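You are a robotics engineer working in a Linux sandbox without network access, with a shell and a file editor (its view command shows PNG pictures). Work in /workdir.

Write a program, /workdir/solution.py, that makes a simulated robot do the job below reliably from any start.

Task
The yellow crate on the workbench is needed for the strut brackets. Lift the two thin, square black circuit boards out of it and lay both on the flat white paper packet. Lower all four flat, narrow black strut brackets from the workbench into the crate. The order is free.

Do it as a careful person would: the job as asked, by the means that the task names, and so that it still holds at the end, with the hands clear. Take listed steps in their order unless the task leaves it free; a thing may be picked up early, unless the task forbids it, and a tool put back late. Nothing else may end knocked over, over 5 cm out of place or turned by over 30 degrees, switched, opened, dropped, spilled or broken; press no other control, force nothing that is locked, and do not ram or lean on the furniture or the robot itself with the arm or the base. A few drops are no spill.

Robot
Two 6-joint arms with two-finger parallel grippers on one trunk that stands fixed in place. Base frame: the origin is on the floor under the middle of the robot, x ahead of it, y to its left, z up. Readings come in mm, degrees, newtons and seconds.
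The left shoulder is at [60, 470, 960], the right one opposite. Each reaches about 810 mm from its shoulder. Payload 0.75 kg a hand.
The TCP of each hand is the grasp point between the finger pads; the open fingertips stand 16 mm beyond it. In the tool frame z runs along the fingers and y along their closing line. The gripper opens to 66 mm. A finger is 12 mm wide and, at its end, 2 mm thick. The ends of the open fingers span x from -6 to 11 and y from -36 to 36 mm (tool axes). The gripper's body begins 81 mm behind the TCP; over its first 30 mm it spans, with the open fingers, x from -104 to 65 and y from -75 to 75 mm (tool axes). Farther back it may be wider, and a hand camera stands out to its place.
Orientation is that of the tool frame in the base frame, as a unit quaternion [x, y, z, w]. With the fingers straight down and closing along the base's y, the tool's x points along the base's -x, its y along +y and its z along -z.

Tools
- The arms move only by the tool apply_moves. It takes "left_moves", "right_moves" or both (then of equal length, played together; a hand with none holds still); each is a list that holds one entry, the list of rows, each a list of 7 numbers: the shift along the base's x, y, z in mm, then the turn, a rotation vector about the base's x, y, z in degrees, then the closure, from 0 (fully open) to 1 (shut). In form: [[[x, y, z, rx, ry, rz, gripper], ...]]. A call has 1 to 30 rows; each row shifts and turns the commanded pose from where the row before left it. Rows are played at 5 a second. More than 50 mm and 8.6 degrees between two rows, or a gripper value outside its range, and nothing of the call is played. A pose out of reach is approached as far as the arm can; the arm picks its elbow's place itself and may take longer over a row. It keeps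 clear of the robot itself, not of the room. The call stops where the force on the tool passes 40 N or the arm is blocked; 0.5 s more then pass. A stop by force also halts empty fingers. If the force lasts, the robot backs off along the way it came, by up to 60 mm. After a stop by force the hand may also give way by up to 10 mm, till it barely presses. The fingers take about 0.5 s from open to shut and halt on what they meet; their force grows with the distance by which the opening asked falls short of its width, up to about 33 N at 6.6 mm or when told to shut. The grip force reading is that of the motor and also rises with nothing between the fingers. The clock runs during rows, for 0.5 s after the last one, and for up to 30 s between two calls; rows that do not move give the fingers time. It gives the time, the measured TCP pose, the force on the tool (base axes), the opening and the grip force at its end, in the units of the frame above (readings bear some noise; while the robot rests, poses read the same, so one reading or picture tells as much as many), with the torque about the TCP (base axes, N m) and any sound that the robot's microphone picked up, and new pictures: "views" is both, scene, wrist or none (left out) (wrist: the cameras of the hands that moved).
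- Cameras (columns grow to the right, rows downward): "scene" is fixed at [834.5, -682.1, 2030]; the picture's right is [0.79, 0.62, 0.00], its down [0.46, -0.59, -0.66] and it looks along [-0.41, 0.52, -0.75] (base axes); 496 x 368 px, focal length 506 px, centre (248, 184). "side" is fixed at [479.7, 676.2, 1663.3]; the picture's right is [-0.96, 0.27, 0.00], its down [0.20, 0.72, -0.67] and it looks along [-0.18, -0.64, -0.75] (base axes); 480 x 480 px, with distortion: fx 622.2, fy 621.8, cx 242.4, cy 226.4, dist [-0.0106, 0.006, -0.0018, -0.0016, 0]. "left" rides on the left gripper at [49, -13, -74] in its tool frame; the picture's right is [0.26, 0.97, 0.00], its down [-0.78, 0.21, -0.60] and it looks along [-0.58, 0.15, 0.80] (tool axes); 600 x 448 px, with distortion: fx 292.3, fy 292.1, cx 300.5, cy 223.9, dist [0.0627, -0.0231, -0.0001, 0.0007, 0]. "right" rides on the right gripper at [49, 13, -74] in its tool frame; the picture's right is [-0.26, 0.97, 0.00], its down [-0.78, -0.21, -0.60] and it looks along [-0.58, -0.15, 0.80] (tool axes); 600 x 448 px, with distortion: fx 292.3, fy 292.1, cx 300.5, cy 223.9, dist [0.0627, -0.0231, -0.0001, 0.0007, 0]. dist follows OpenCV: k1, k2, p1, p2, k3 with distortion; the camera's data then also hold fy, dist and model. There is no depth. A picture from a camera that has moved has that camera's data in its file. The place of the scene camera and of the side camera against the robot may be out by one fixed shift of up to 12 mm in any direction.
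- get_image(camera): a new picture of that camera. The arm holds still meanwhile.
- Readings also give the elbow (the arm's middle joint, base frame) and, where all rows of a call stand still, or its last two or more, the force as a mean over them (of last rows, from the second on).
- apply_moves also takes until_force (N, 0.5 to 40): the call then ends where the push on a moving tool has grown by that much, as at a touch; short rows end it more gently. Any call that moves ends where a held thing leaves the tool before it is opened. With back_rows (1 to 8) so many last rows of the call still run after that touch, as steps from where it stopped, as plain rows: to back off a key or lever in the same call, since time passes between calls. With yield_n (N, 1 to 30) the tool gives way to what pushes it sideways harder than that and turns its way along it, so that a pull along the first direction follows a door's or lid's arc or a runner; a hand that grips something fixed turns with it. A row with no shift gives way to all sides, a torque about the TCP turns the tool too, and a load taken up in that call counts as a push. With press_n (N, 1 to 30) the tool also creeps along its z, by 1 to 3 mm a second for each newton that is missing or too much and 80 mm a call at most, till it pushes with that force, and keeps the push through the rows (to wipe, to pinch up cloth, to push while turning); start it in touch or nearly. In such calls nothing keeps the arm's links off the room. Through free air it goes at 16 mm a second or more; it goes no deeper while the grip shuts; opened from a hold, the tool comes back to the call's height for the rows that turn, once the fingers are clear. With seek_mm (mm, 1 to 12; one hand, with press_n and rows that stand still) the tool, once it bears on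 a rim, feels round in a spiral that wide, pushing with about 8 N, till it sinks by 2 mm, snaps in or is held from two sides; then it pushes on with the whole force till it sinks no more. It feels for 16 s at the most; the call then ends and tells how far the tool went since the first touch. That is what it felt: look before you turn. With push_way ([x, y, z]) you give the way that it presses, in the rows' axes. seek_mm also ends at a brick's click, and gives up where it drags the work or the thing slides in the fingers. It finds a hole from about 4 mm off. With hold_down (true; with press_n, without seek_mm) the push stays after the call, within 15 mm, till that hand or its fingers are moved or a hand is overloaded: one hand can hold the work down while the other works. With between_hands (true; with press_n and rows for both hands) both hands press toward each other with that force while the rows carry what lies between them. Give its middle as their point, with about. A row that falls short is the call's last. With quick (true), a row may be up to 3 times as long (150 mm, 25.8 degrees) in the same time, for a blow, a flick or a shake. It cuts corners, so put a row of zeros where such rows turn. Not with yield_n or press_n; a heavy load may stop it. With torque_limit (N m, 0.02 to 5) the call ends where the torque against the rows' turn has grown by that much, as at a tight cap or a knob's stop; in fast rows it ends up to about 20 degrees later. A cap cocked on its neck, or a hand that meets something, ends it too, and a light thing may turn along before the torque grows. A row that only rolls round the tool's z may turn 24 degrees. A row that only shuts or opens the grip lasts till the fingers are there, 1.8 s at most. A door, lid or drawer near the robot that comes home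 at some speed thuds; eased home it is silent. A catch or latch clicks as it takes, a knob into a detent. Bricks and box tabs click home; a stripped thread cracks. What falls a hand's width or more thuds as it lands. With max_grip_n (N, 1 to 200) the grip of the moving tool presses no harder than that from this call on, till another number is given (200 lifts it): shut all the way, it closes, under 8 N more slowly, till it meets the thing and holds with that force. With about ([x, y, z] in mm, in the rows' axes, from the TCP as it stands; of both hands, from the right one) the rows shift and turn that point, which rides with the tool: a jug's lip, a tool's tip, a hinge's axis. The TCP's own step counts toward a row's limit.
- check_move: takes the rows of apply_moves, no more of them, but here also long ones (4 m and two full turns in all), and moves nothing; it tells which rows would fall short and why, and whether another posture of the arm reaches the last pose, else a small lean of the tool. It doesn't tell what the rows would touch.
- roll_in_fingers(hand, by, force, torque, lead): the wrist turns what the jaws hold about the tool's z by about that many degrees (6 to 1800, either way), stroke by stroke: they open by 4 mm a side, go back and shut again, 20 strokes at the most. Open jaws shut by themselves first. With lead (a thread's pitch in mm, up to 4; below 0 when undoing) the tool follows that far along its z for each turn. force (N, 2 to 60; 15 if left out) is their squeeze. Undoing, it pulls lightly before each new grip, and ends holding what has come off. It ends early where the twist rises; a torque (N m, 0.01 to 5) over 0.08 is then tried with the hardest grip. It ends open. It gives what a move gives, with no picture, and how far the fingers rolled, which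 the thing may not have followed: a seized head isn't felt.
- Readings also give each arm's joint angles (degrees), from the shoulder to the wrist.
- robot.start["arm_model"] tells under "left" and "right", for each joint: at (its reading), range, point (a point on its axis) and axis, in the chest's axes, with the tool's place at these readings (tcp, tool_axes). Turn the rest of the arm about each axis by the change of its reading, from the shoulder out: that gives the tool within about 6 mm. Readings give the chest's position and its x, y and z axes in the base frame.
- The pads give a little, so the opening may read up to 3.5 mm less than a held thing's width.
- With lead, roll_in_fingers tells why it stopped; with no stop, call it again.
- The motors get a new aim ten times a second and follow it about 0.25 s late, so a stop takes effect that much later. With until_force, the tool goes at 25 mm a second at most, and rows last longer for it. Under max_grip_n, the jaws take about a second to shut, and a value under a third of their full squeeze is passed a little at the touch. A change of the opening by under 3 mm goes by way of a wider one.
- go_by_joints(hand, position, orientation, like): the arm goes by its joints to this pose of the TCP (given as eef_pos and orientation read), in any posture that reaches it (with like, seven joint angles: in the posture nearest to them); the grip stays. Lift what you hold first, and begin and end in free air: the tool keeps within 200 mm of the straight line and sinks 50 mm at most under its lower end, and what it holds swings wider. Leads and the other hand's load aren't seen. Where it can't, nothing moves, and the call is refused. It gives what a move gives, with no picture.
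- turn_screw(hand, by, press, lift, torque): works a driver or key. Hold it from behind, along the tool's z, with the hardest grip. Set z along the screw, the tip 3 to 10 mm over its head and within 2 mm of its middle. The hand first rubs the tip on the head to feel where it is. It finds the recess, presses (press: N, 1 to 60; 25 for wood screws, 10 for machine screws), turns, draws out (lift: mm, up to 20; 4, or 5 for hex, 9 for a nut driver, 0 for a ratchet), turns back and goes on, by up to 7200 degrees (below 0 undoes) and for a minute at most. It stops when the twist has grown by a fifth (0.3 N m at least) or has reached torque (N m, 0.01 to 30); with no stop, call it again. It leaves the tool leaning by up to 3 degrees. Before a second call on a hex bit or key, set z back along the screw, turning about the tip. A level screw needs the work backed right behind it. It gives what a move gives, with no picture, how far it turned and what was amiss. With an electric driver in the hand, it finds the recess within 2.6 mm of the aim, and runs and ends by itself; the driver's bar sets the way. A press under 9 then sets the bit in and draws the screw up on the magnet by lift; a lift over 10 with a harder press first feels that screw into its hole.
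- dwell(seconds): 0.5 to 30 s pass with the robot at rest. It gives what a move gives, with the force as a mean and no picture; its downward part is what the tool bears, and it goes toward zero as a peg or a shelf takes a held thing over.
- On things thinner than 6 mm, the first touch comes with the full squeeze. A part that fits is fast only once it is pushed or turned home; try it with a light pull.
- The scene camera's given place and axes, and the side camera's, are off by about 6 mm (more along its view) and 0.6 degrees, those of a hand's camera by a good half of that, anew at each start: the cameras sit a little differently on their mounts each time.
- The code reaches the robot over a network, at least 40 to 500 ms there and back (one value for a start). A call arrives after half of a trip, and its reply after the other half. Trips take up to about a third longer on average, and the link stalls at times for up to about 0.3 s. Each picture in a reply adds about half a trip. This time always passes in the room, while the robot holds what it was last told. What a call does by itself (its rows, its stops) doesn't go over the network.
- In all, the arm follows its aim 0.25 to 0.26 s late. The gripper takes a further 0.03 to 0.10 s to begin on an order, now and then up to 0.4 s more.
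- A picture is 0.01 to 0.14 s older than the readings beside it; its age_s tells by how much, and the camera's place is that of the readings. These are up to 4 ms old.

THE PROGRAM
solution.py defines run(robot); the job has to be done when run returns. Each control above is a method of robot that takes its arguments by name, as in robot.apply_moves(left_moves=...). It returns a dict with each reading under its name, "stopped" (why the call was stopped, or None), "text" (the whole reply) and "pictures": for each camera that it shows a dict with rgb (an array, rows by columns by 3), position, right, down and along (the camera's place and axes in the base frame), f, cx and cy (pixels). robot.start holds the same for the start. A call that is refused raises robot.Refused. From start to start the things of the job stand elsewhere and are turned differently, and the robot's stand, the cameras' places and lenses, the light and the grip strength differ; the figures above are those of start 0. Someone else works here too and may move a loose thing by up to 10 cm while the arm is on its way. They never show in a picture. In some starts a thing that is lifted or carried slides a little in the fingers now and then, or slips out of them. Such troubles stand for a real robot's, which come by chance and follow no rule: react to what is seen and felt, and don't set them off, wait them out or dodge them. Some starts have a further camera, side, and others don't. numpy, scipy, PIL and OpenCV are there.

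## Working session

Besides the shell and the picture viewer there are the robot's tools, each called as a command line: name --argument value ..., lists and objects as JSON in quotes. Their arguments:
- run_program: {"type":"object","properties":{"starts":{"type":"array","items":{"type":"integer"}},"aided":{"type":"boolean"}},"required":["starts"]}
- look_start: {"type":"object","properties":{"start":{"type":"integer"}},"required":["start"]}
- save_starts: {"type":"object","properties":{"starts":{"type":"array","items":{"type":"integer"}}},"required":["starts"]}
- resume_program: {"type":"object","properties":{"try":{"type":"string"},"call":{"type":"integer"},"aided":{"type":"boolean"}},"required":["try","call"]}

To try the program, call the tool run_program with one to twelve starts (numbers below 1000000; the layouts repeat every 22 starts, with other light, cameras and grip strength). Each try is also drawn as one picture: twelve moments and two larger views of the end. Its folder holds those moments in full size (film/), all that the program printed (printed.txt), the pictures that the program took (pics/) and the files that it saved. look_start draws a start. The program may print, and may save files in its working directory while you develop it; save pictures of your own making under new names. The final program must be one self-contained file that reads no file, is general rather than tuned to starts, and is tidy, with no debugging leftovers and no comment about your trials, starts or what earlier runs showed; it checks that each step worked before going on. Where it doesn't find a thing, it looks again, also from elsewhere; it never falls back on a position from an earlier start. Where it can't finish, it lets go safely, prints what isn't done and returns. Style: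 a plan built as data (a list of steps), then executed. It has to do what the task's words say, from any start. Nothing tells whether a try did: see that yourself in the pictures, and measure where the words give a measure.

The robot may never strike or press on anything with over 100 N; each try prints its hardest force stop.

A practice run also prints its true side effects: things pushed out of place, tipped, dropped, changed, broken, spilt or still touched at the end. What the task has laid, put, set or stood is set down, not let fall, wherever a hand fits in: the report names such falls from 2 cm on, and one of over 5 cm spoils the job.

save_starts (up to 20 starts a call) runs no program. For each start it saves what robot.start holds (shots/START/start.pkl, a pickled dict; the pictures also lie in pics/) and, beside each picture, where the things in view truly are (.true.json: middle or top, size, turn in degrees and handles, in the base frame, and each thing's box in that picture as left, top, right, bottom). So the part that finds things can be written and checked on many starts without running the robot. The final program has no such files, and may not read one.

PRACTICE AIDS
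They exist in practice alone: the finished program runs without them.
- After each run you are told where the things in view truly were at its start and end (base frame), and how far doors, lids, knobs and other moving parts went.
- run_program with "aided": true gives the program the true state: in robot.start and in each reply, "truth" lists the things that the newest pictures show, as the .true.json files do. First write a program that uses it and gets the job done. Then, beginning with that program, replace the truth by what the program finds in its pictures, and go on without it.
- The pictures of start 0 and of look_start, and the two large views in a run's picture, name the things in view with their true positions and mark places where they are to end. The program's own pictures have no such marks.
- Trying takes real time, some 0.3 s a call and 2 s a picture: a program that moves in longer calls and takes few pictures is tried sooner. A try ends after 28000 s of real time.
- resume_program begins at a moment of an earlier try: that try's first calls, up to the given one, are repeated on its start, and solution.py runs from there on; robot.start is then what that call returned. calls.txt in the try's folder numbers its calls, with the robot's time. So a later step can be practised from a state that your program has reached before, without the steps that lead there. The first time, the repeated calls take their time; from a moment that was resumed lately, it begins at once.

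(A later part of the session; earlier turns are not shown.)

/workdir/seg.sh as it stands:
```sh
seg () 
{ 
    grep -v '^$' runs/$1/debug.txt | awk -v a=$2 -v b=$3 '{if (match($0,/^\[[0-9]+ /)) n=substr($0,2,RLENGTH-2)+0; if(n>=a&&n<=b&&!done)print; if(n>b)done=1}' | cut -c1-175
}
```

run_program --starts '[200,201,202,204,205,207,209,210,213,215,218,220]'

```text
start 200: the program ran to its end; ended at 493 s after 284 calls; force stops 0; side effects: none; picture: runs/044_start200/film.png
truly, at the start (base frame, mm): square sensor board middle [364.0, -20.0, 907.0], turned -90.0 degrees; white packet middle [566.0, -156.0, 902.0], turned -179.0 degrees; square sensor board middle [415.0, -20.0, 908.0], turned -90.0 degrees; strut bracket middle [427.0, -153.0, 904.0], turned 141.0 degrees; yellow crate middle [389.0, -20.0, 936.0], turned -90.0 degrees; strut bracket middle [472.0, -140.0, 904.0], turned -126.0 degrees; strut bracket middle [470.0, -183.0, 904.0], turned -127.0 degrees; strut bracket middle [419.0, -206.0, 904.0], turned -124.0 degrees
truly, at the end (base frame, mm): square sensor board middle [559.0, -130.0, 907.0], turned -165.0 degrees; white packet middle [567.0, -159.0, 902.0], turned -180.0 degrees; square sensor board middle [556.0, -190.0, 907.0], turned 1.0 degrees; strut bracket middle [422.0, 9.0, 908.0], turned -173.0 degrees; yellow crate middle [389.0, -10.0, 935.0], turned -86.0 degrees; strut bracket middle [358.0, 3.0, 908.0], turned -178.0 degrees; strut bracket middle [421.0, -25.0, 908.0], turned -177.0 degrees; strut bracket middle [360.0, -28.0, 908.0], turned -179.0 degrees; hex driver middle [372.0, -757.0, 909.0], turned 73.0 degrees; hex driver middle [489.0, -765.0, 908.0], turned 4.0 degrees; cap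 screw middle [447.0, -798.0, 919.0], turned -84.0 degrees; cap screw middle [445.0, -813.0, 915.0], turned 55.0 degrees
[29] dropping board at [420. -57. 999.]
[31] lay board 1 on the packet: test drop
[49] dropping board at [ 467. -148.  945.]
[51] lay board 1 on the packet: test drop
[72] dragged to [[470.0, -149.0], [397.0, -16.0]]
[72] lay board 1 on the packet: the hand has no room at the board
[122] dragged to [[473.0, -103.0]]
[122] lay board 2 on the packet: the hand has no room at the board
[215] dropping bracket at [ 454. -104. 1000.]
[217] lower bracket 3 into the crate: test drop
[284] The job is done.

start 201: the program ran to its end; ended at 399 s after 257 calls; force stops 0; side effects: none; picture: runs/044_start201/film.png
truly, at the start (base frame, mm): square sensor board middle [364.0, -20.0, 907.0], turned -90.0 degrees; white packet middle [588.0, -145.0, 902.0], turned 19.0 degrees; square sensor board middle [415.0, -20.0, 908.0], turned -90.0 degrees; strut bracket middle [427.0, -153.0, 904.0], turned 141.0 degrees; yellow crate middle [389.0, -20.0, 936.0], turned -90.0 degrees; strut bracket middle [472.0, -140.0, 904.0], turned -126.0 degrees; strut bracket middle [470.0, -183.0, 904.0], turned -127.0 degrees; strut bracket middle [419.0, -206.0, 904.0], turned -124.0 degrees
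truly, at the end (base frame, mm): square sensor board middle [574.0, -119.0, 907.0], turned -153.0 degrees; white packet middle [590.0, -146.0, 902.0], turned 19.0 degrees; square sensor board middle [595.0, -178.0, 907.0], turned -69.0 degrees; strut bracket middle [422.0, -33.0, 917.0], turned 179.0 degrees; yellow crate middle [392.0, -16.0, 935.0], turned -89.0 degrees; strut bracket middle [425.0, -32.0, 908.0], turned 178.0 degrees; strut bracket middle [357.0, -1.0, 908.0], turned -177.0 degrees; strut bracket middle [421.0, 1.0, 908.0], turned -179.0 degrees; hex driver middle [372.0, -757.0, 909.0], turned 73.0 degrees; hex driver middle [489.0, -765.0, 908.0], turned 4.0 degrees
[56] dropping board at [ 465. -121.  954.]
[58] lay board 2 on the packet: test drop
[84] dropping board at [ 487. -118.  938.]
[86] lay board 2 on the packet: test drop
[156] dropping bracket at [431. -68. 995.]
[158] lower bracket 2 into the crate: test drop
[257] The job is done.

start 202: the program ran to its end; ended at 551 s after 327 calls; force stops 0; side effects: foot bracket was dropped, not set down; strut bracket was let fall 5 cm into its place; picture: runs/044_start202/film.png
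truly, at the start (base frame, mm): square sensor board middle [364.0, -70.0, 907.0], turned -90.0 degrees; white packet middle [565.0, -202.0, 902.0], turned -173.0 degrees; square sensor board middle [415.0, -70.0, 908.0], turned -90.0 degrees; strut bracket middle [427.0, -203.0, 904.0], turned 141.0 degrees; yellow crate middle [389.0, -70.0, 936.0], turned -90.0 degrees; strut bracket middle [472.0, -190.0, 904.0], turned -126.0 degrees; strut bracket middle [470.0, -233.0, 904.0], turned -127.0 degrees; strut bracket middle [419.0, -256.0, 904.0], turned -124.0 degrees
truly, at the end (base frame, mm): square sensor board middle [558.0, -172.0, 907.0], turned -79.0 degrees; white packet middle [566.0, -202.0, 902.0], turned -173.0 degrees; square sensor board middle [572.0, -231.0, 907.0], turned -78.0 degrees; strut bracket middle [353.0, -39.0, 908.0], turned -177.0 degrees; yellow crate middle [392.0, -53.0, 935.0], turned -87.0 degrees; strut bracket middle [360.0, -58.0, 908.0], turned -159.0 degrees; strut bracket middle [406.0, -47.0, 908.0], turned 141.0 degrees; strut bracket middle [425.0, -17.0, 908.0], turned 162.0 degrees; cap screw middle [438.0, -782.0, 902.0], turned 111.0 degrees
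[27] dropping board at [ 555. -231.  944.]
[29] lay board 1 on the packet: test drop
[49] dropping board at [ 561. -235.  944.]
[51] lay board 1 on the packet: test drop
[181] dropping bracket at [ 386. -113.  994.]
[183] lower bracket 3 into the crate: test drop
[240] dragged to [[383.0, -86.0]]
[240] lower bracket 4 into the crate: the hand has no room at the bracket
[263] dragged to [[392.0, -56.0]]
[263] lower bracket 4 into the crate: the hand has no room at the bracket
[303] lower bracket 4 into the crate: a finger came down on something beside the bracket
[320] dragged to [[391.0, -54.0]]
[320] lower bracket 4 into the crate: the hand has no room at the bracket
[327] The job is done.

start 204: the program ran to its end; ended at 446 s after 261 calls; force stops 0; side effects: none; picture: runs/044_start204/film.png
truly, at the start (base frame, mm): square sensor board middle [364.0, -20.0, 907.0], turned -90.0 degrees; white packet middle [587.0, -134.0, 902.0], turned -73.0 degrees; square sensor board middle [415.0, -20.0, 908.0], turned -90.0 degrees; strut bracket middle [427.0, -153.0, 904.0], turned 141.0 degrees; yellow crate middle [389.0, -20.0, 936.0], turned -90.0 degrees; strut bracket middle [472.0, -140.0, 904.0], turned -126.0 degrees; strut bracket middle [470.0, -184.0, 904.0], turned -127.0 degrees; strut bracket middle [419.0, -207.0, 904.0], turned -124.0 degrees; nut bag middle [548.0, 34.0, 909.0], turned -63.0 degrees
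truly, at the end (base frame, mm): square sensor board middle [606.0, -134.0, 907.0], turned -68.0 degrees; white packet middle [588.0, -131.0, 902.0], turned -73.0 degrees; square sensor board middle [557.0, -140.0, 907.0], turned -70.0 degrees; strut bracket middle [421.0, -34.0, 908.0], turned -177.0 degrees; yellow crate middle [389.0, -20.0, 935.0], turned -88.0 degrees; strut bracket middle [357.0, -5.0, 908.0], turned -177.0 degrees; strut bracket middle [420.0, -3.0, 908.0], turned -172.0 degrees; strut bracket middle [359.0, -35.0, 908.0], turned 180.0 degrees; cap screw middle [438.0, -732.0, 902.0], turned 111.0 degrees; hex driver middle [372.0, -757.0, 909.0], turned 73.0 degrees; hex driver middle [489.0, -766.0, 908.0], turned 4.0 degrees; cap screw middle [447.0, -798.0, 919.0], turned -85.0 degrees; cap screw middle [450.0, -805.0, 918.0], turned 120.0 degrees; cap screw middle [461.0, -806.0, 919.0], turned 7.0 degrees; cap screw middle [445.0, -813.0, 915.0], turned 55.0 degrees
[28] dropping board at [ 530. -144.  939.]
[30] lay board 1 on the packet: test drop
[54] dropping board at [ 541. -146.  941.]
[56] lay board 1 on the packet: test drop
[219] dropping bracket at [ 436. -128.  989.]
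[221] lower bracket 4 into the crate: test drop
[261] The job is done.

start 205: the program ran to its end; ended at 1017 s after 650 calls; force stops 2, the hardest at 40 N; side effects: yellow crate was pushed out of place; foot bracket was dropped, not set down; table part was dropped, not set down; yellow crate was dropped, not set down; strut bracket was let fall 9 cm into its place; picture: runs/044_start205/film.png
truly, at the start (base frame, mm): square sensor board middle [364.0, -20.0, 907.0], turned -90.0 degrees; white packet middle [580.0, -156.0, 902.0], turned 108.0 degrees; square sensor board middle [415.0, -20.0, 908.0], turned -90.0 degrees; strut bracket middle [427.0, -153.0, 904.0], turned 141.0 degrees; yellow crate middle [389.0, -20.0, 936.0], turned -90.0 degrees; strut bracket middle [472.0, -140.0, 904.0], turned -126.0 degrees; strut bracket middle [470.0, -184.0, 904.0], turned -127.0 degrees; strut bracket middle [419.0, -207.0, 904.0], turned -124.0 degrees; nut bag middle [548.0, 34.0, 909.0], turned -63.0 degrees
truly, at the end (base frame, mm): square sensor board middle [638.0, -87.0, 911.0], turned -76.0 degrees; white packet middle [581.0, -159.0, 902.0], turned 108.0 degrees; square sensor board middle [553.0, -168.0, 907.0], turned -71.0 degrees; strut bracket middle [427.0, -153.0, 904.0], turned 141.0 degrees; yellow crate middle [616.0, -99.0, 940.0], turned -125.0 degrees; strut bracket middle [471.0, -139.0, 904.0], turned -126.0 degrees; strut bracket middle [483.0, -171.0, 904.0], turned -123.0 degrees; strut bracket middle [419.0, -207.0, 904.0], turned -124.0 degrees; lock nut middle [557.0, -8.0, 902.0], turned -90.0 degrees; lock nut middle [565.0, 0.0, 902.0], turned -70.0 degrees; nut bag middle [550.0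, 34.0, 909.0], turned -63.0 degrees; parachute pod middle [811.0, -66.0, 955.0], turned -63.0 degrees; round pod lid middle [811.0, -66.0, 1014.0], turned -63.0 degrees
he force on the tool passed its limit at 40 N (the readings are fr
[596] lower bracket 3 into the crate: the hand has no room at the crate
[599] lower bracket 3 into the crate: the hand has no room at the crate
[602] lower bracket 3 into the crate: the hand has no room at the crate
[605] lower bracket 3 into the crate: the hand has no room at the crate
[608] lower bracket 3 into the crate: the hand has no room at the crate
[611] lower bracket 3 into the crate: the hand has no room at the crate
[614] lower bracket 3 into the crate: the hand has no room at the crate
[617] lower bracket 3 into the crate: the hand has no room at the crate
[620] lower bracket 4 into the crate: the hand has no room at the crate
[623] lower bracket 4 into the crate: the hand has no room at the crate
[626] lower bracket 4 into the crate: the hand has no room at the crate
[629] lower bracket 4 into the crate: the hand has no room at the crate
[632] lower bracket 4 into the crate: the hand has no room at the crate
[635] lower bracket 4 into the crate: the hand has no room at the crate
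[638] lower bracket 4 into the crate: the hand has no room at the crate
[641] lower bracket 4 into the crate: the hand has no room at the crate
Traceback (most recent call last):
  File "solution.py", line 1676, in run
    try: _run(Proxy(robot))
         ~~~~^^^^^^^^^^^^^^
  File "solution.py", line 1599, in run
    action()
    ~~~~~~^^
  File "solution.py", line 1478, in put_back
    self.set_down(aim)
    ~~~~~~~~~~~~~^^^^^
  File "solution.py", line 1617, in g
    r = f(self, *a, **k)
  File "solution.py", line 1446, in set_down
    self.rise(part)
    ~~~~~~~~~^^^^^^
  File "solution.py", line 1252, in rise
    arm.move(*self.planner.way_up(arm.pose, arm.opening, ignore)[1:], step=15)
    ~~~~~~~~^^^^^^^^^^^^^^^^^^^^^^^^^^^^^^^^^^^^^^^^^^^^^^^^^^^^^^^^^^^^^^^^^^
  File "solution.py", line 1617, in g
    r = f(self, *a, **k)
  File "solution.py", line 897, in move
    self.drive(path[1:], in_free_air)
    ~~~~~~~~~~^^^^^^^^^^^^^^^^^^^^^^^
  File "solution.py", line 878, in drive
    self.send(aims)
    ~~~~~~~~~^^^^^^
  File "solution.py", line 857, in send
    reply = self.robot.apply_moves(**{self.side + "_moves": [rows[first:first + 30]]},
  File "solution.py", line 1666, in f
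    if DBG['calls'] > DBG.get('cap', 400): raise KeyError('call cap')
                                           ^^^^^^^^^^^^^^^^^^^^^^^^^^
KeyError: 'call cap'

start 207: the program ran to its end; ended at 413 s after 261 calls; force stops 0; side effects: none; picture: runs/044_start207/film.png
truly, at the start (base frame, mm): square sensor board middle [364.0, -20.0, 907.0], turned -90.0 degrees; white packet middle [575.0, -228.0, 902.0], turned -155.0 degrees; square sensor board middle [415.0, -20.0, 908.0], turned -90.0 degrees; strut bracket middle [427.0, -153.0, 904.0], turned 141.0 degrees; yellow crate middle [389.0, -20.0, 936.0], turned -90.0 degrees; strut bracket middle [472.0, -140.0, 904.0], turned -126.0 degrees; strut bracket middle [470.0, -183.0, 904.0], turned -127.0 degrees; strut bracket middle [419.0, -206.0, 904.0], turned -124.0 degrees; nut bag middle [548.0, 34.0, 909.0], turned -63.0 degrees
truly, at the end (base frame, mm): square sensor board middle [587.0, -255.0, 907.0], turned -65.0 degrees; white packet middle [576.0, -228.0, 902.0], turned -155.0 degrees; square sensor board middle [566.0, -195.0, 907.0], turned -62.0 degrees; strut bracket middle [419.0, 2.0, 908.0], turned 179.0 degrees; yellow crate middle [388.0, -16.0, 935.0], turned -89.0 degrees; strut bracket middle [352.0, -1.0, 908.0], turned 179.0 degrees; strut bracket middle [421.0, -28.0, 908.0], turned -180.0 degrees; strut bracket middle [355.0, -33.0, 908.0], turned -180.0 degrees; cap screw middle [438.0, -732.0, 902.0], turned 111.0 degrees; hex driver middle [372.0, -757.0, 909.0], turned 73.0 degrees; hex driver middle [489.0, -765.0, 908.0], turned 4.0 degrees; cap screw middle [447.0, -798.0, 919.0], turned -84.0 degrees; cap screw middle [450.0, -805.0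, 918.0], turned 120.0 degrees; cap screw middle [461.0, -806.0, 919.0], turned 7.0 degrees
[56] dropping board at [ 482. -186.  942.]
[58] lay board 2 on the packet: test drop
[80] dropping board at [ 558. -235.  937.]
[82] lay board 2 on the packet: test drop
[102] lay board 2 on the packet: stopped in row 3 (right hand): the held thing left the tool; the commanded pose is now the measured one
[144] dropping bracket at [ 417. -168.  994.]
[146] lower bracket 1 into the crate: test drop
[261] The job is done.

start 209: the program ran to its end; ended at 435 s after 257 calls; force stops 0; side effects: none; picture: runs/044_start209/film.png
truly, at the start (base frame, mm): square sensor board middle [364.0, -20.0, 907.0], turned -90.0 degrees; white packet middle [570.0, -138.0, 902.0], turned 167.0 degrees; square sensor board middle [415.0, -20.0, 908.0], turned -90.0 degrees; strut bracket middle [427.0, -153.0, 904.0], turned 141.0 degrees; yellow crate middle [389.0, -20.0, 936.0], turned -90.0 degrees; strut bracket middle [472.0, -140.0, 904.0], turned -126.0 degrees; strut bracket middle [470.0, -183.0, 904.0], turned -127.0 degrees; strut bracket middle [419.0, -206.0, 904.0], turned -124.0 degrees; nut bag middle [548.0, 34.0, 909.0], turned -63.0 degrees
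truly, at the end (base frame, mm): square sensor board middle [572.0, -114.0, 907.0], turned -124.0 degrees; white packet middle [570.0, -137.0, 902.0], turned 166.0 degrees; square sensor board middle [549.0, -165.0, 907.0], turned -95.0 degrees; strut bracket middle [422.0, -33.0, 908.0], turned 1.0 degrees; yellow crate middle [387.0, -19.0, 935.0], turned -88.0 degrees; strut bracket middle [355.0, -36.0, 908.0], turned 179.0 degrees; strut bracket middle [416.0, -3.0, 908.0], turned -179.0 degrees; strut bracket middle [359.0, -3.0, 908.0], turned 0.0 degrees; hex driver middle [372.0, -757.0, 909.0], turned 73.0 degrees; hex driver middle [489.0, -765.0, 908.0], turned 4.0 degrees; cap screw middle [445.0, -813.0, 915.0], turned 55.0 degrees; cap screw middle [445.0, -820.0, 915.0], turned 20.0 degrees
[25] dropping board at [ 483. -141.  943.]
[27] lay board 1 on the packet: test drop
[46] dropping board at [ 471. -143.  946.]
[48] lay board 1 on the packet: test drop
[70] dragged to [[472.0, -111.0], [491.0, -140.0]]
[70] lay board 1 on the packet: the hand has no room at the board
[191] dropping bracket at [ 424. -178.  997.]
[193] lower bracket 3 into the crate: test drop
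[257] The job is done.

start 210: the program ran to its end; ended at 414 s after 255 calls; force stops 0; side effects: none; picture: runs/044_start210/film.png
truly, at the start (base frame, mm): square sensor board middle [414.0, -20.0, 907.0], turned -90.0 degrees; white packet middle [627.0, -188.0, 902.0], turned -148.0 degrees; square sensor board middle [465.0, -20.0, 908.0], turned -90.0 degrees; strut bracket middle [477.0, -153.0, 904.0], turned 141.0 degrees; yellow crate middle [439.0, -20.0, 936.0], turned -90.0 degrees; strut bracket middle [522.0, -140.0, 904.0], turned -126.0 degrees; strut bracket middle [520.0, -184.0, 904.0], turned -127.0 degrees; strut bracket middle [469.0, -207.0, 904.0], turned -124.0 degrees; nut bag middle [598.0, 34.0, 909.0], turned -63.0 degrees
truly, at the end (base frame, mm): square sensor board middle [599.0, -166.0, 907.0], turned -58.0 degrees; white packet middle [628.0, -183.0, 902.0], turned -148.0 degrees; square sensor board middle [635.0, -218.0, 907.0], turned -60.0 degrees; strut bracket middle [477.0, -28.0, 908.0], turned -179.0 degrees; yellow crate middle [440.0, -16.0, 935.0], turned -88.0 degrees; strut bracket middle [471.0, -2.0, 908.0], turned -163.0 degrees; strut bracket middle [416.0, -32.0, 908.0], turned -177.0 degrees; strut bracket middle [410.0, -1.0, 908.0], turned -177.0 degrees; hex driver middle [422.0, -757.0, 909.0], turned 73.0 degrees; hex driver middle [539.0, -766.0, 908.0], turned 4.0 degrees
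[55] dropping board at [ 547. -155.  934.]
[57] lay board 2 on the packet: test drop
[78] dropping board at [ 577. -167.  938.]
[80] lay board 2 on the packet: test drop
[208] dropping bracket at [ 475. -119.  989.]
[210] lower bracket 4 into the crate: test drop
[255] The job is done.

start 213: the program ran to its end; ended at 416 s after 238 calls; force stops 0; side effects: none; picture: runs/044_start213/film.png
truly, at the start (base frame, mm): square sensor board middle [314.0, -70.0, 907.0], turned -90.0 degrees; white packet middle [523.0, -247.0, 902.0], turned 13.0 degrees; square sensor board middle [365.0, -70.0, 908.0], turned -90.0 degrees; strut bracket middle [377.0, -203.0, 904.0], turned 141.0 degrees; yellow crate middle [339.0, -70.0, 936.0], turned -90.0 degrees; strut bracket middle [422.0, -190.0, 904.0], turned -126.0 degrees; strut bracket middle [420.0, -233.0, 904.0], turned -127.0 degrees; strut bracket middle [369.0, -256.0, 904.0], turned -124.0 degrees
truly, at the end (base frame, mm): square sensor board middle [516.0, -216.0, 907.0], turned -74.0 degrees; white packet middle [524.0, -245.0, 902.0], turned 14.0 degrees; square sensor board middle [530.0, -275.0, 907.0], turned -74.0 degrees; strut bracket middle [308.0, -80.0, 908.0], turned 179.0 degrees; yellow crate middle [339.0, -64.0, 935.0], turned -90.0 degrees; strut bracket middle [310.0, -47.0, 911.0], turned -179.0 degrees; strut bracket middle [375.0, -89.0, 908.0], turned -156.0 degrees; strut bracket middle [373.0, -73.0, 908.0], turned -165.0 degrees; cap screw middle [388.0, -782.0, 902.0], turned 111.0 degrees; hex driver middle [439.0, -815.0, 908.0], turned 4.0 degrees
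[51] dropping board at [ 485. -210.  937.]
[53] lay board 2 on the packet: test drop
[72] dropping board at [ 491. -213.  940.]
[74] lay board 2 on the packet: test drop
[166] dropping bracket at [ 351. -118.  994.]
[168] lower bracket 3 into the crate: test drop
[238] The job is done.

start 215: the program ran to its end; ended at 532 s after 316 calls; force stops 0; side effects: foot bracket was dropped, not set down; strut bracket was let fall 7 cm into its place; picture: runs/044_start215/film.png
truly, at the start (base frame, mm): square sensor board middle [364.0, -20.0, 907.0], turned -90.0 degrees; white packet middle [581.0, -148.0, 902.0], turned 78.0 degrees; square sensor board middle [415.0, -20.0, 908.0], turned -90.0 degrees; strut bracket middle [427.0, -153.0, 904.0], turned 141.0 degrees; yellow crate middle [389.0, -20.0, 936.0], turned -90.0 degrees; strut bracket middle [472.0, -140.0, 904.0], turned -126.0 degrees; strut bracket middle [470.0, -184.0, 904.0], turned -127.0 degrees; strut bracket middle [419.0, -207.0, 904.0], turned -124.0 degrees; nut bag middle [548.0, 34.0, 909.0], turned -63.0 degrees
truly, at the end (base frame, mm): square sensor board middle [602.0, -163.0, 907.0], turned -37.0 degrees; white packet middle [579.0, -147.0, 902.0], turned 78.0 degrees; square sensor board middle [554.0, -139.0, 907.0], turned -23.0 degrees; strut bracket middle [423.0, -3.0, 908.0], turned 172.0 degrees; yellow crate middle [388.0, -12.0, 935.0], turned -90.0 degrees; strut bracket middle [353.0, -28.0, 908.0], turned -177.0 degrees; strut bracket middle [357.0, 2.0, 911.0], turned -171.0 degrees; strut bracket middle [420.0, 14.0, 908.0], turned 170.0 degrees; hex driver middle [372.0, -757.0, 909.0], turned 73.0 degrees; hex driver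 middle [489.0, -766.0, 908.0], turned 4.0 degrees; cap screw middle [447.0, -798.0, 919.0], turned -85.0 degrees; cap screw middle [445.0, -813.0, 915.0], turned 55.0 degrees
[56] dropping board at [ 363. -109. 1000.]
[58] lay board 2 on the packet: test drop
[79] dropping board at [ 486. -145.  935.]
[81] lay board 2 on the packet: test drop
[103] dragged to [[460.0, -114.0]]
[103] lay board 2 on the packet: the hand has no room at the board
[174] dropping bracket at [385. -50. 997.]
[176] lower bracket 2 into the crate: test drop
[251] dragged to [[388.0, -22.0]]
[251] lower bracket 4 into the crate: the hand has no room at the bracket
[274] lower bracket 4 into the crate: the bracket keeps turning up elsewhere
[316] The job is done.

start 218: the program ran to its end; ended at 477 s after 258 calls; force stops 0; side effects: none; picture: runs/044_start218/film.png
truly, at the start (base frame, mm): square sensor board middle [364.0, -20.0, 907.0], turned -90.0 degrees; white packet middle [553.0, -129.0, 902.0], turned -179.0 degrees; square sensor board middle [415.0, -20.0, 908.0], turned -90.0 degrees; strut bracket middle [427.0, -153.0, 904.0], turned 141.0 degrees; yellow crate middle [389.0, -20.0, 936.0], turned -90.0 degrees; strut bracket middle [472.0, -140.0, 904.0], turned -126.0 degrees; strut bracket middle [470.0, -184.0, 904.0], turned -127.0 degrees; strut bracket middle [419.0, -207.0, 904.0], turned -124.0 degrees; nut bag middle [548.0, 34.0, 909.0], turned -63.0 degrees
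truly, at the end (base frame, mm): square sensor board middle [556.0, -96.0, 907.0], turned -166.0 degrees; white packet middle [547.0, -127.0, 902.0], turned -179.0 degrees; square sensor board middle [550.0, -159.0, 907.0], turned -81.0 degrees; strut bracket middle [356.0, -32.0, 908.0], turned 169.0 degrees; yellow crate middle [392.0, -8.0, 935.0], turned -89.0 degrees; strut bracket middle [358.0, 7.0, 908.0], turned 4.0 degrees; strut bracket middle [424.0, -24.0, 908.0], turned -179.0 degrees; strut bracket middle [423.0, 8.0, 908.0], turned -178.0 degrees; hex driver middle [372.0, -757.0, 909.0], turned 73.0 degrees; hex driver middle [489.0, -766.0, 908.0], turned 4.0 degrees
[53] dropping board at [ 477. -108.  968.]
[55] lay board 2 on the packet: test drop
[74] dropping board at [494. -95. 952.]
[76] lay board 2 on the packet: test drop
[93] lay board 2 on the packet: stopped in row 4 (right hand): the held thing left the tool; the commanded pose is now the measured one
[190] dropping bracket at [392. -59. 994.]
[192] lower bracket 3 into the crate: test drop
[258] The job is done.

start 220: the program ran to its end; ended at 464 s after 247 calls; force stops 0; side effects: none; picture: runs/044_start220/film.png
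truly, at the start (base frame, mm): square sensor board middle [272.0, 173.0, 907.0], turned -45.0 degrees; white packet middle [522.0, 255.0, 902.0], turned -113.0 degrees; square sensor board middle [307.0, 208.0, 908.0], turned -45.0 degrees; strut bracket middle [410.0, 123.0, 904.0], turned -174.0 degrees; yellow crate middle [289.0, 190.0, 936.0], turned -45.0 degrees; strut bracket middle [432.0, 164.0, 904.0], turned -81.0 degrees; strut bracket middle [462.0, 132.0, 904.0], turned -82.0 degrees; strut bracket middle [442.0, 79.0, 904.0], turned -79.0 degrees; nut bag middle [364.0, 341.0, 909.0], turned -18.0 degrees; lock nut middle [399.0, 329.0, 902.0], turned -25.0 degrees; lock nut middle [400.0, 317.0, 902.0], turned -45.0 degrees; round pod lid middle [616.0, 449.0, 1014.0], turned -17.0 degrees; parachute pod middle [616.0, 449.0, 955.0], turned -17.0 degrees
truly, at the end (base frame, mm): square sensor board middle [551.0, 246.0, 907.0], turned 65.0 degrees; white packet middle [522.0, 256.0, 902.0], turned -113.0 degrees; square sensor board middle [492.0, 268.0, 907.0], turned -23.0 degrees; strut bracket middle [324.0, 199.0, 908.0], turned -130.0 degrees; yellow crate middle [292.0, 186.0, 935.0], turned -43.0 degrees; strut bracket middle [279.0, 152.0, 908.0], turned -133.0 degrees; strut bracket middle [256.0, 175.0, 908.0], turned -132.0 degrees; strut bracket middle [299.0, 217.0, 908.0], turned -132.0 degrees; nut bag middle [364.0, 341.0, 909.0], turned -18.0 degrees; lock nut middle [399.0, 329.0, 902.0], turned -25.0 degrees; lock nut middle [400.0, 317.0, 902.0], turned -45.0 degrees; round pod lid middle [616.0, 449.0, 1014.0], turned -17.0 degrees; parachute pod middle [616.0, 449.0, 955.0], turned -17.0 degrees
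[26] dropping board at [521. 224. 935.]
[28] lay board 1 on the packet: test drop
[46] dropping board at [395. 168. 991.]
[48] lay board 1 on the packet: test drop
[115] lower bracket 1 into the crate: the fingers missed the bracket
[208] dropping bracket at [375. 129. 999.]
[210] lower bracket 4 into the crate: test drop
[247] The job is done.
```

```bash
cd /workdir; head -20 runs/044_start205/printed.txt | cut -c1-150; source seg.sh; seg 044_start205 50 135 | grep -vE "settled|opening" | cut -c1-135 | head -70
```

```text
[55] dropping board at [361. -61. 997.]
[57] lay board 2 on the packet: test drop
[76] lay board 2 on the packet: the fingers missed the board
[119] lay board 2 on the packet: no crate is to be seen
[158] lay board 1 on the packet: no packet is to be seen
[197] lay board 1 on the packet: no packet is to be seen
[236] lay board 1 on the packet: no packet is to be seen
[275] lay board 1 on the packet: no packet is to be seen
[314] lay board 1 on the packet: no packet is to be seen
[353] lay board 1 on the packet: no packet is to be seen
[392] lay board 1 on the packet: no packet is to be seen
[431] lay board 2 on the packet: no packet is to be seen
[470] lay board 2 on the packet: no packet is to be seen
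[491] lay board 2 on the packet: the hand has no room at the board
[495] lay board 2 on the packet: the hand has no room at the board
[499] lay board 2 on the packet: the hand has no room at the board
[512] dropping bracket at [ 476. -178.  993.]
[514] lower bracket 1 into the crate: test drop
[530] lower bracket 1 into the crate: the hand has no room at the crate
[533] lower bracket 1 into the crate: the hand has no room at the crate
[50 74s] look 14 [361 -22 918   1   6   1] kkkskkkk bo0.83/0.56
[50 74s]  aim board 3 [360.8 -23.5 905.1   1.    4.6   0. ] cost 3.0
[52 77s]   touch 0.5 off [ 0.1 -0.3  0.5 -0.1  0.1  0.3] lead [ 1.7 -1.5  1. ] F [-4.7, -7.2, 9.9]
[53 80s]   grip 39.5 9.6 [361.8 -23.8 905.5   0.9   4.9   0.3]
[54 83s]   move 7 [360.1 -26.3 995.    0.9   6.7   2.7] off [ 0.4  0.4 -3.9 -0.1 -0.1 -0.3] lead [ 0.2 -2.2  1. ]
[55 84s]   move 3 [361.1 -60.8 995.    0.8   6.6   2.4] off [ 0.3 -0.3  2.5  0.  -0.1  0.2] lead [-2.  -0.6  0.2]
[55 84s] >>> dropping board at [361. -61. 997.]
[57 89s] >>> lay board 2 on the packet: test drop
[59 93s]   move 1 [ 339.8  -83.7 1060.    53.7    1.1    0. ] off [-0.6 -0.8  4.2 -0.3  0.5  0.3] lead [ 0.7 -1.8  0.7]
[61 95s]   discovered board 3 [405.7 -17.   30. ]
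[61 95s] look 15 [ 341  -85 1065   53    1    0] ssssssss cr0.83/0.80 pa0.88/0.40 bo0.74/0.89 br0.73/0.96 br0.73/0.94 br0.68/0.92 br0.7
[62 97s]   move 1 [ 364.5  -48.3 1035.    54.1    7.1    0. ] off [ 0.3 -0.1  0.9  0.2  0.1 -0.1] lead [ 0.6 -1.7  0.3]
[63 97s] look 16 [ 365  -48 1036   54    7    0] ssssssks cr0.89/0.72 pa0.91/0.41 bo0.79/0.68 bo0.90/1.00 br0.83/0.61 br0.78/0.92 br0.8
[64 99s]   move 1 [411.8 -13.8 995.   37.3  17.5   1.6] off [-1.3  0.4 -3.   0.5 -0.5 -0.1] lead [ 0.5 -0.8  0.2]
[66 102s] look 17 [411 -15 984  38  17   1] skkskskk cr0.97/0.42 bo0.92/0.98 br0.82/0.41
[67 104s]   move 4 [412.1 -14.3 947.7  37.3  13.2   0.4] off [-0.5 -1.5 -2.  -0.3 -0.2 -0.2] lead [ 0.5 -1.1  0.3]
[68 104s] look 18 [413 -15 944  37  13   0] kkkskkkk bo0.93/1.00
[69 106s]   move 2 [412.6 -13.6 933.7  37.2  13.2   0.4] off [ 0.2 -0.  -0.   0.   0.1  0. ] lead [ 0.6 -1.2  0.5]
[71 107s] look 19 [414 -12 920  37  14   1] kkkskkkk bo0.89/0.99
[72 109s]  aim board 3 [412.8 -13.5 905.7  37.2  11.7   0. ] cost 12.5
[74 112s]   touch 11.6 off [ 3.2  1.2 11.6  0.   1.4  0.4] lead [ 2.5 -1.5  1. ] F [-6.5, -9.8, 14.9]
[75 117s]   grip 0.0 15.0 [414.6 -10.4 907.9  37.3  12.2   0.1]
[76 124s] >>> lay board 2 on the packet: the fingers missed the board
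[77 126s]   move 7 [415.2 -10.  995.   37.4  18.3   1.5] off [ 0.4  1.2 -7.8  0.1 -1.  -0.1] lead [-2.8 -1.8  0.6]
[78 128s]   move 1 [ 364.8  -48.5 1035.    54.1    7.1    0. ] off [ 0.5 -1.  -0.3 -0.4 -0.  -0.2] lead [-2.7 -1.7  0.6]
[80 133s] look 20 [ 365  -49 1040   54    7    0] --kk--k- 
[81 136s]   move 1 [ 351.6  -61.3 1060.    54.1    7.9    0. ] off [0.8 0.4 2.8 0.1 0.2 0. ] lead [-2.8 -0.3  0.2]
[83 138s] look 21 [ 351  -61 1063   54    8    0] --kk--k- 
[84 140s]   move 1 [ 364.8  -48.5 1030.    54.1    7.1    0. ] off [-2.4  0.4 -4.8  0.1 -0.9  0.1] lead [ 0.3 -2.   0.4]
[86 141s] look 22 [ 363  -50 1025   54    6    0] --kk--k- 
[87 145s]   move 1 [ 338.1  -31.  1030.     9.1    9.2    0. ] off [ 1.2  0.5 -2.2  0.2  0.1 -0.2] lead [-0.  -1.9  0.8]
[89 146s] look 23 [ 339  -30 1028    9    9    0] --kk--k- 
[90 152s]   move 1 [ 389.5  -65.2 1030.    99.1    9.1    0. ] off [ 0.1  0.5  0.7  0.1 -0.1  0.6] lead [-0.5 -0.8 -0.4]
[92 153s] look 24 [ 389  -65 1031   99    9    1] --kk--k- 
[93 158s]   move 1 [ 306.7  -55.5 1100.    24.1   10.2    0. ] off [-0.1  0.6  1.6 -0.1  0.6  0.1] lead [-0.1 -1.5  0.5]
[95 159s] look 25 [ 307  -55 1102   24   11    0] --kk---- 
[96 164s]   move 1 [ 363.1  -99.1 1100.    84.1    9.3    0. ] off [-0.3  0.2  0.5  0.1 -0.1  0.1] lead [-0.2 -1.1  0.1]
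[98 165s] look 26 [ 363  -99 1101   84    9    0] --kk---- 
[99 170s]   move 1 [ 299.9 -470.2 1140.     0.     0.     0. ] off [-5.  -1.1 10.5  0.   2.3  0.3] lead [-1.3 -0.6  0.1]
[102 175s]   move 1 [ 432.6  -90.6 1080.    45.2   16.2    0. ] off [-1.2  0.6 -8.2 -0.3 -0.8  0.1] lead [ 0.3 -2.3  0.8]
[104 176s] look 27 [ 431  -91 1072   45   15    0] --kk---- 
[105 179s]   move 1 [ 365.5  -15.7 1080.    55.1   21.5    0. ] off [-0.1  1.3 -4.9  0.1 -0.7 -0.2] lead [-0.1 -1.7  0.2]
[107 180s] look 28 [ 365  -15 1075   55   21    0] --kk---- 
[108 184s]   move 1 [ 279.5   -0.3 1080.    64.4   13.8    0. ] off [-0.9  0.6 -3.6  0.  -0.6  0.1] lead [-0.2 -2.   0.5]
[110 185s] look 29 [ 279   -1 1077   64   13    0] --kk---- 
[111 188s]   move 1 [ 249.9  -53.3 1080.    65.4   -0.4    0. ] off [-0.3  1.   2.1 -0.2  0.2 -0. ] lead [-2.3 -0.5  0.4]
[113 189s] look 30 [ 249  -53 1082   65    0    0] --kk---- 
[114 193s]   move 1 [ 310.  -143.5 1080.    52.5   -4.2    0. ] off [0.5 1.  2.5 0.4 0.3 0.1] lead [-2.4 -0.   0.2]
[116 194s] look 31 [ 309 -143 1082   53   -4    0] --kk---- 
[117 198s]   move 1 [ 410.9 -156.1 1080.    41.9    2.6    0. ] off [-1.1 -0.4  2.1  0.   0.2 -0. ] lead [ 0.2 -1.7 -0. ]
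[119 199s] look 32 [ 412 -157 1082   42    3    0] --kk---- 
[119 199s] >>> lay board 2 on the packet: no crate is to be seen
[120 202s]   move 1 [ 515.  -192.6 1060.    31.    14.     0. ] off [ 0.   0.9 -2.5  0.  -0.6 -0.1] lead [-0.3 -1.2 -0.5]
[122 203s] look 33 [ 515 -192 1057   31   14    0] --kk---- 
[123 207s]   move 1 [ 364.8  -48.5 1030.    54.1    7.1    0. ] off [ 1.  -2.1 -0.3 -0.2  0.3  0.1] lead [-0.2 -1.5  0.5]
[125 208s] look 34 [ 367  -49 1030   54    7    0] --kk---- 
[126 212s]   move 1 [ 338.1  -31.  1030.     9.1    9.2    0. ] off [-1.1  1.3 -0.4  0.3  0.3 -0. ] lead [-0.  -1.8  0.7]
[128 213s] look 35 [ 337  -30 1030    9   10    0] --kk---- 
[129 218s]   move 1 [ 389.5  -65.2 1030.    99.1    9.1    0. ] off [-0.1  0.1 -0.2 -0.  -0.1  0.5] lead [-0.5 -1.  -0.2]
[131 220s] look 36 [ 390  -65 1030   99    9    1] --kk---- 
[132 225s]   move 1 [ 463.4 -162.1 1100.     1.    16.9    0. ] off [-0.3  2.1  1.8  0.5  0.5  0.2] lead [-0.2 -1.2  0.4]
[134 226s] look 37 [ 463 -160 1102    1   17    0] --kk---- 
[135 231s]   move 1 [ 516.7 -255.  1100.    61.    15.9    0. ] off [-2.9 -1.2  0.  -0.7 -0.6  0.3] lead [-0.5 -0.7 -0.5]
```

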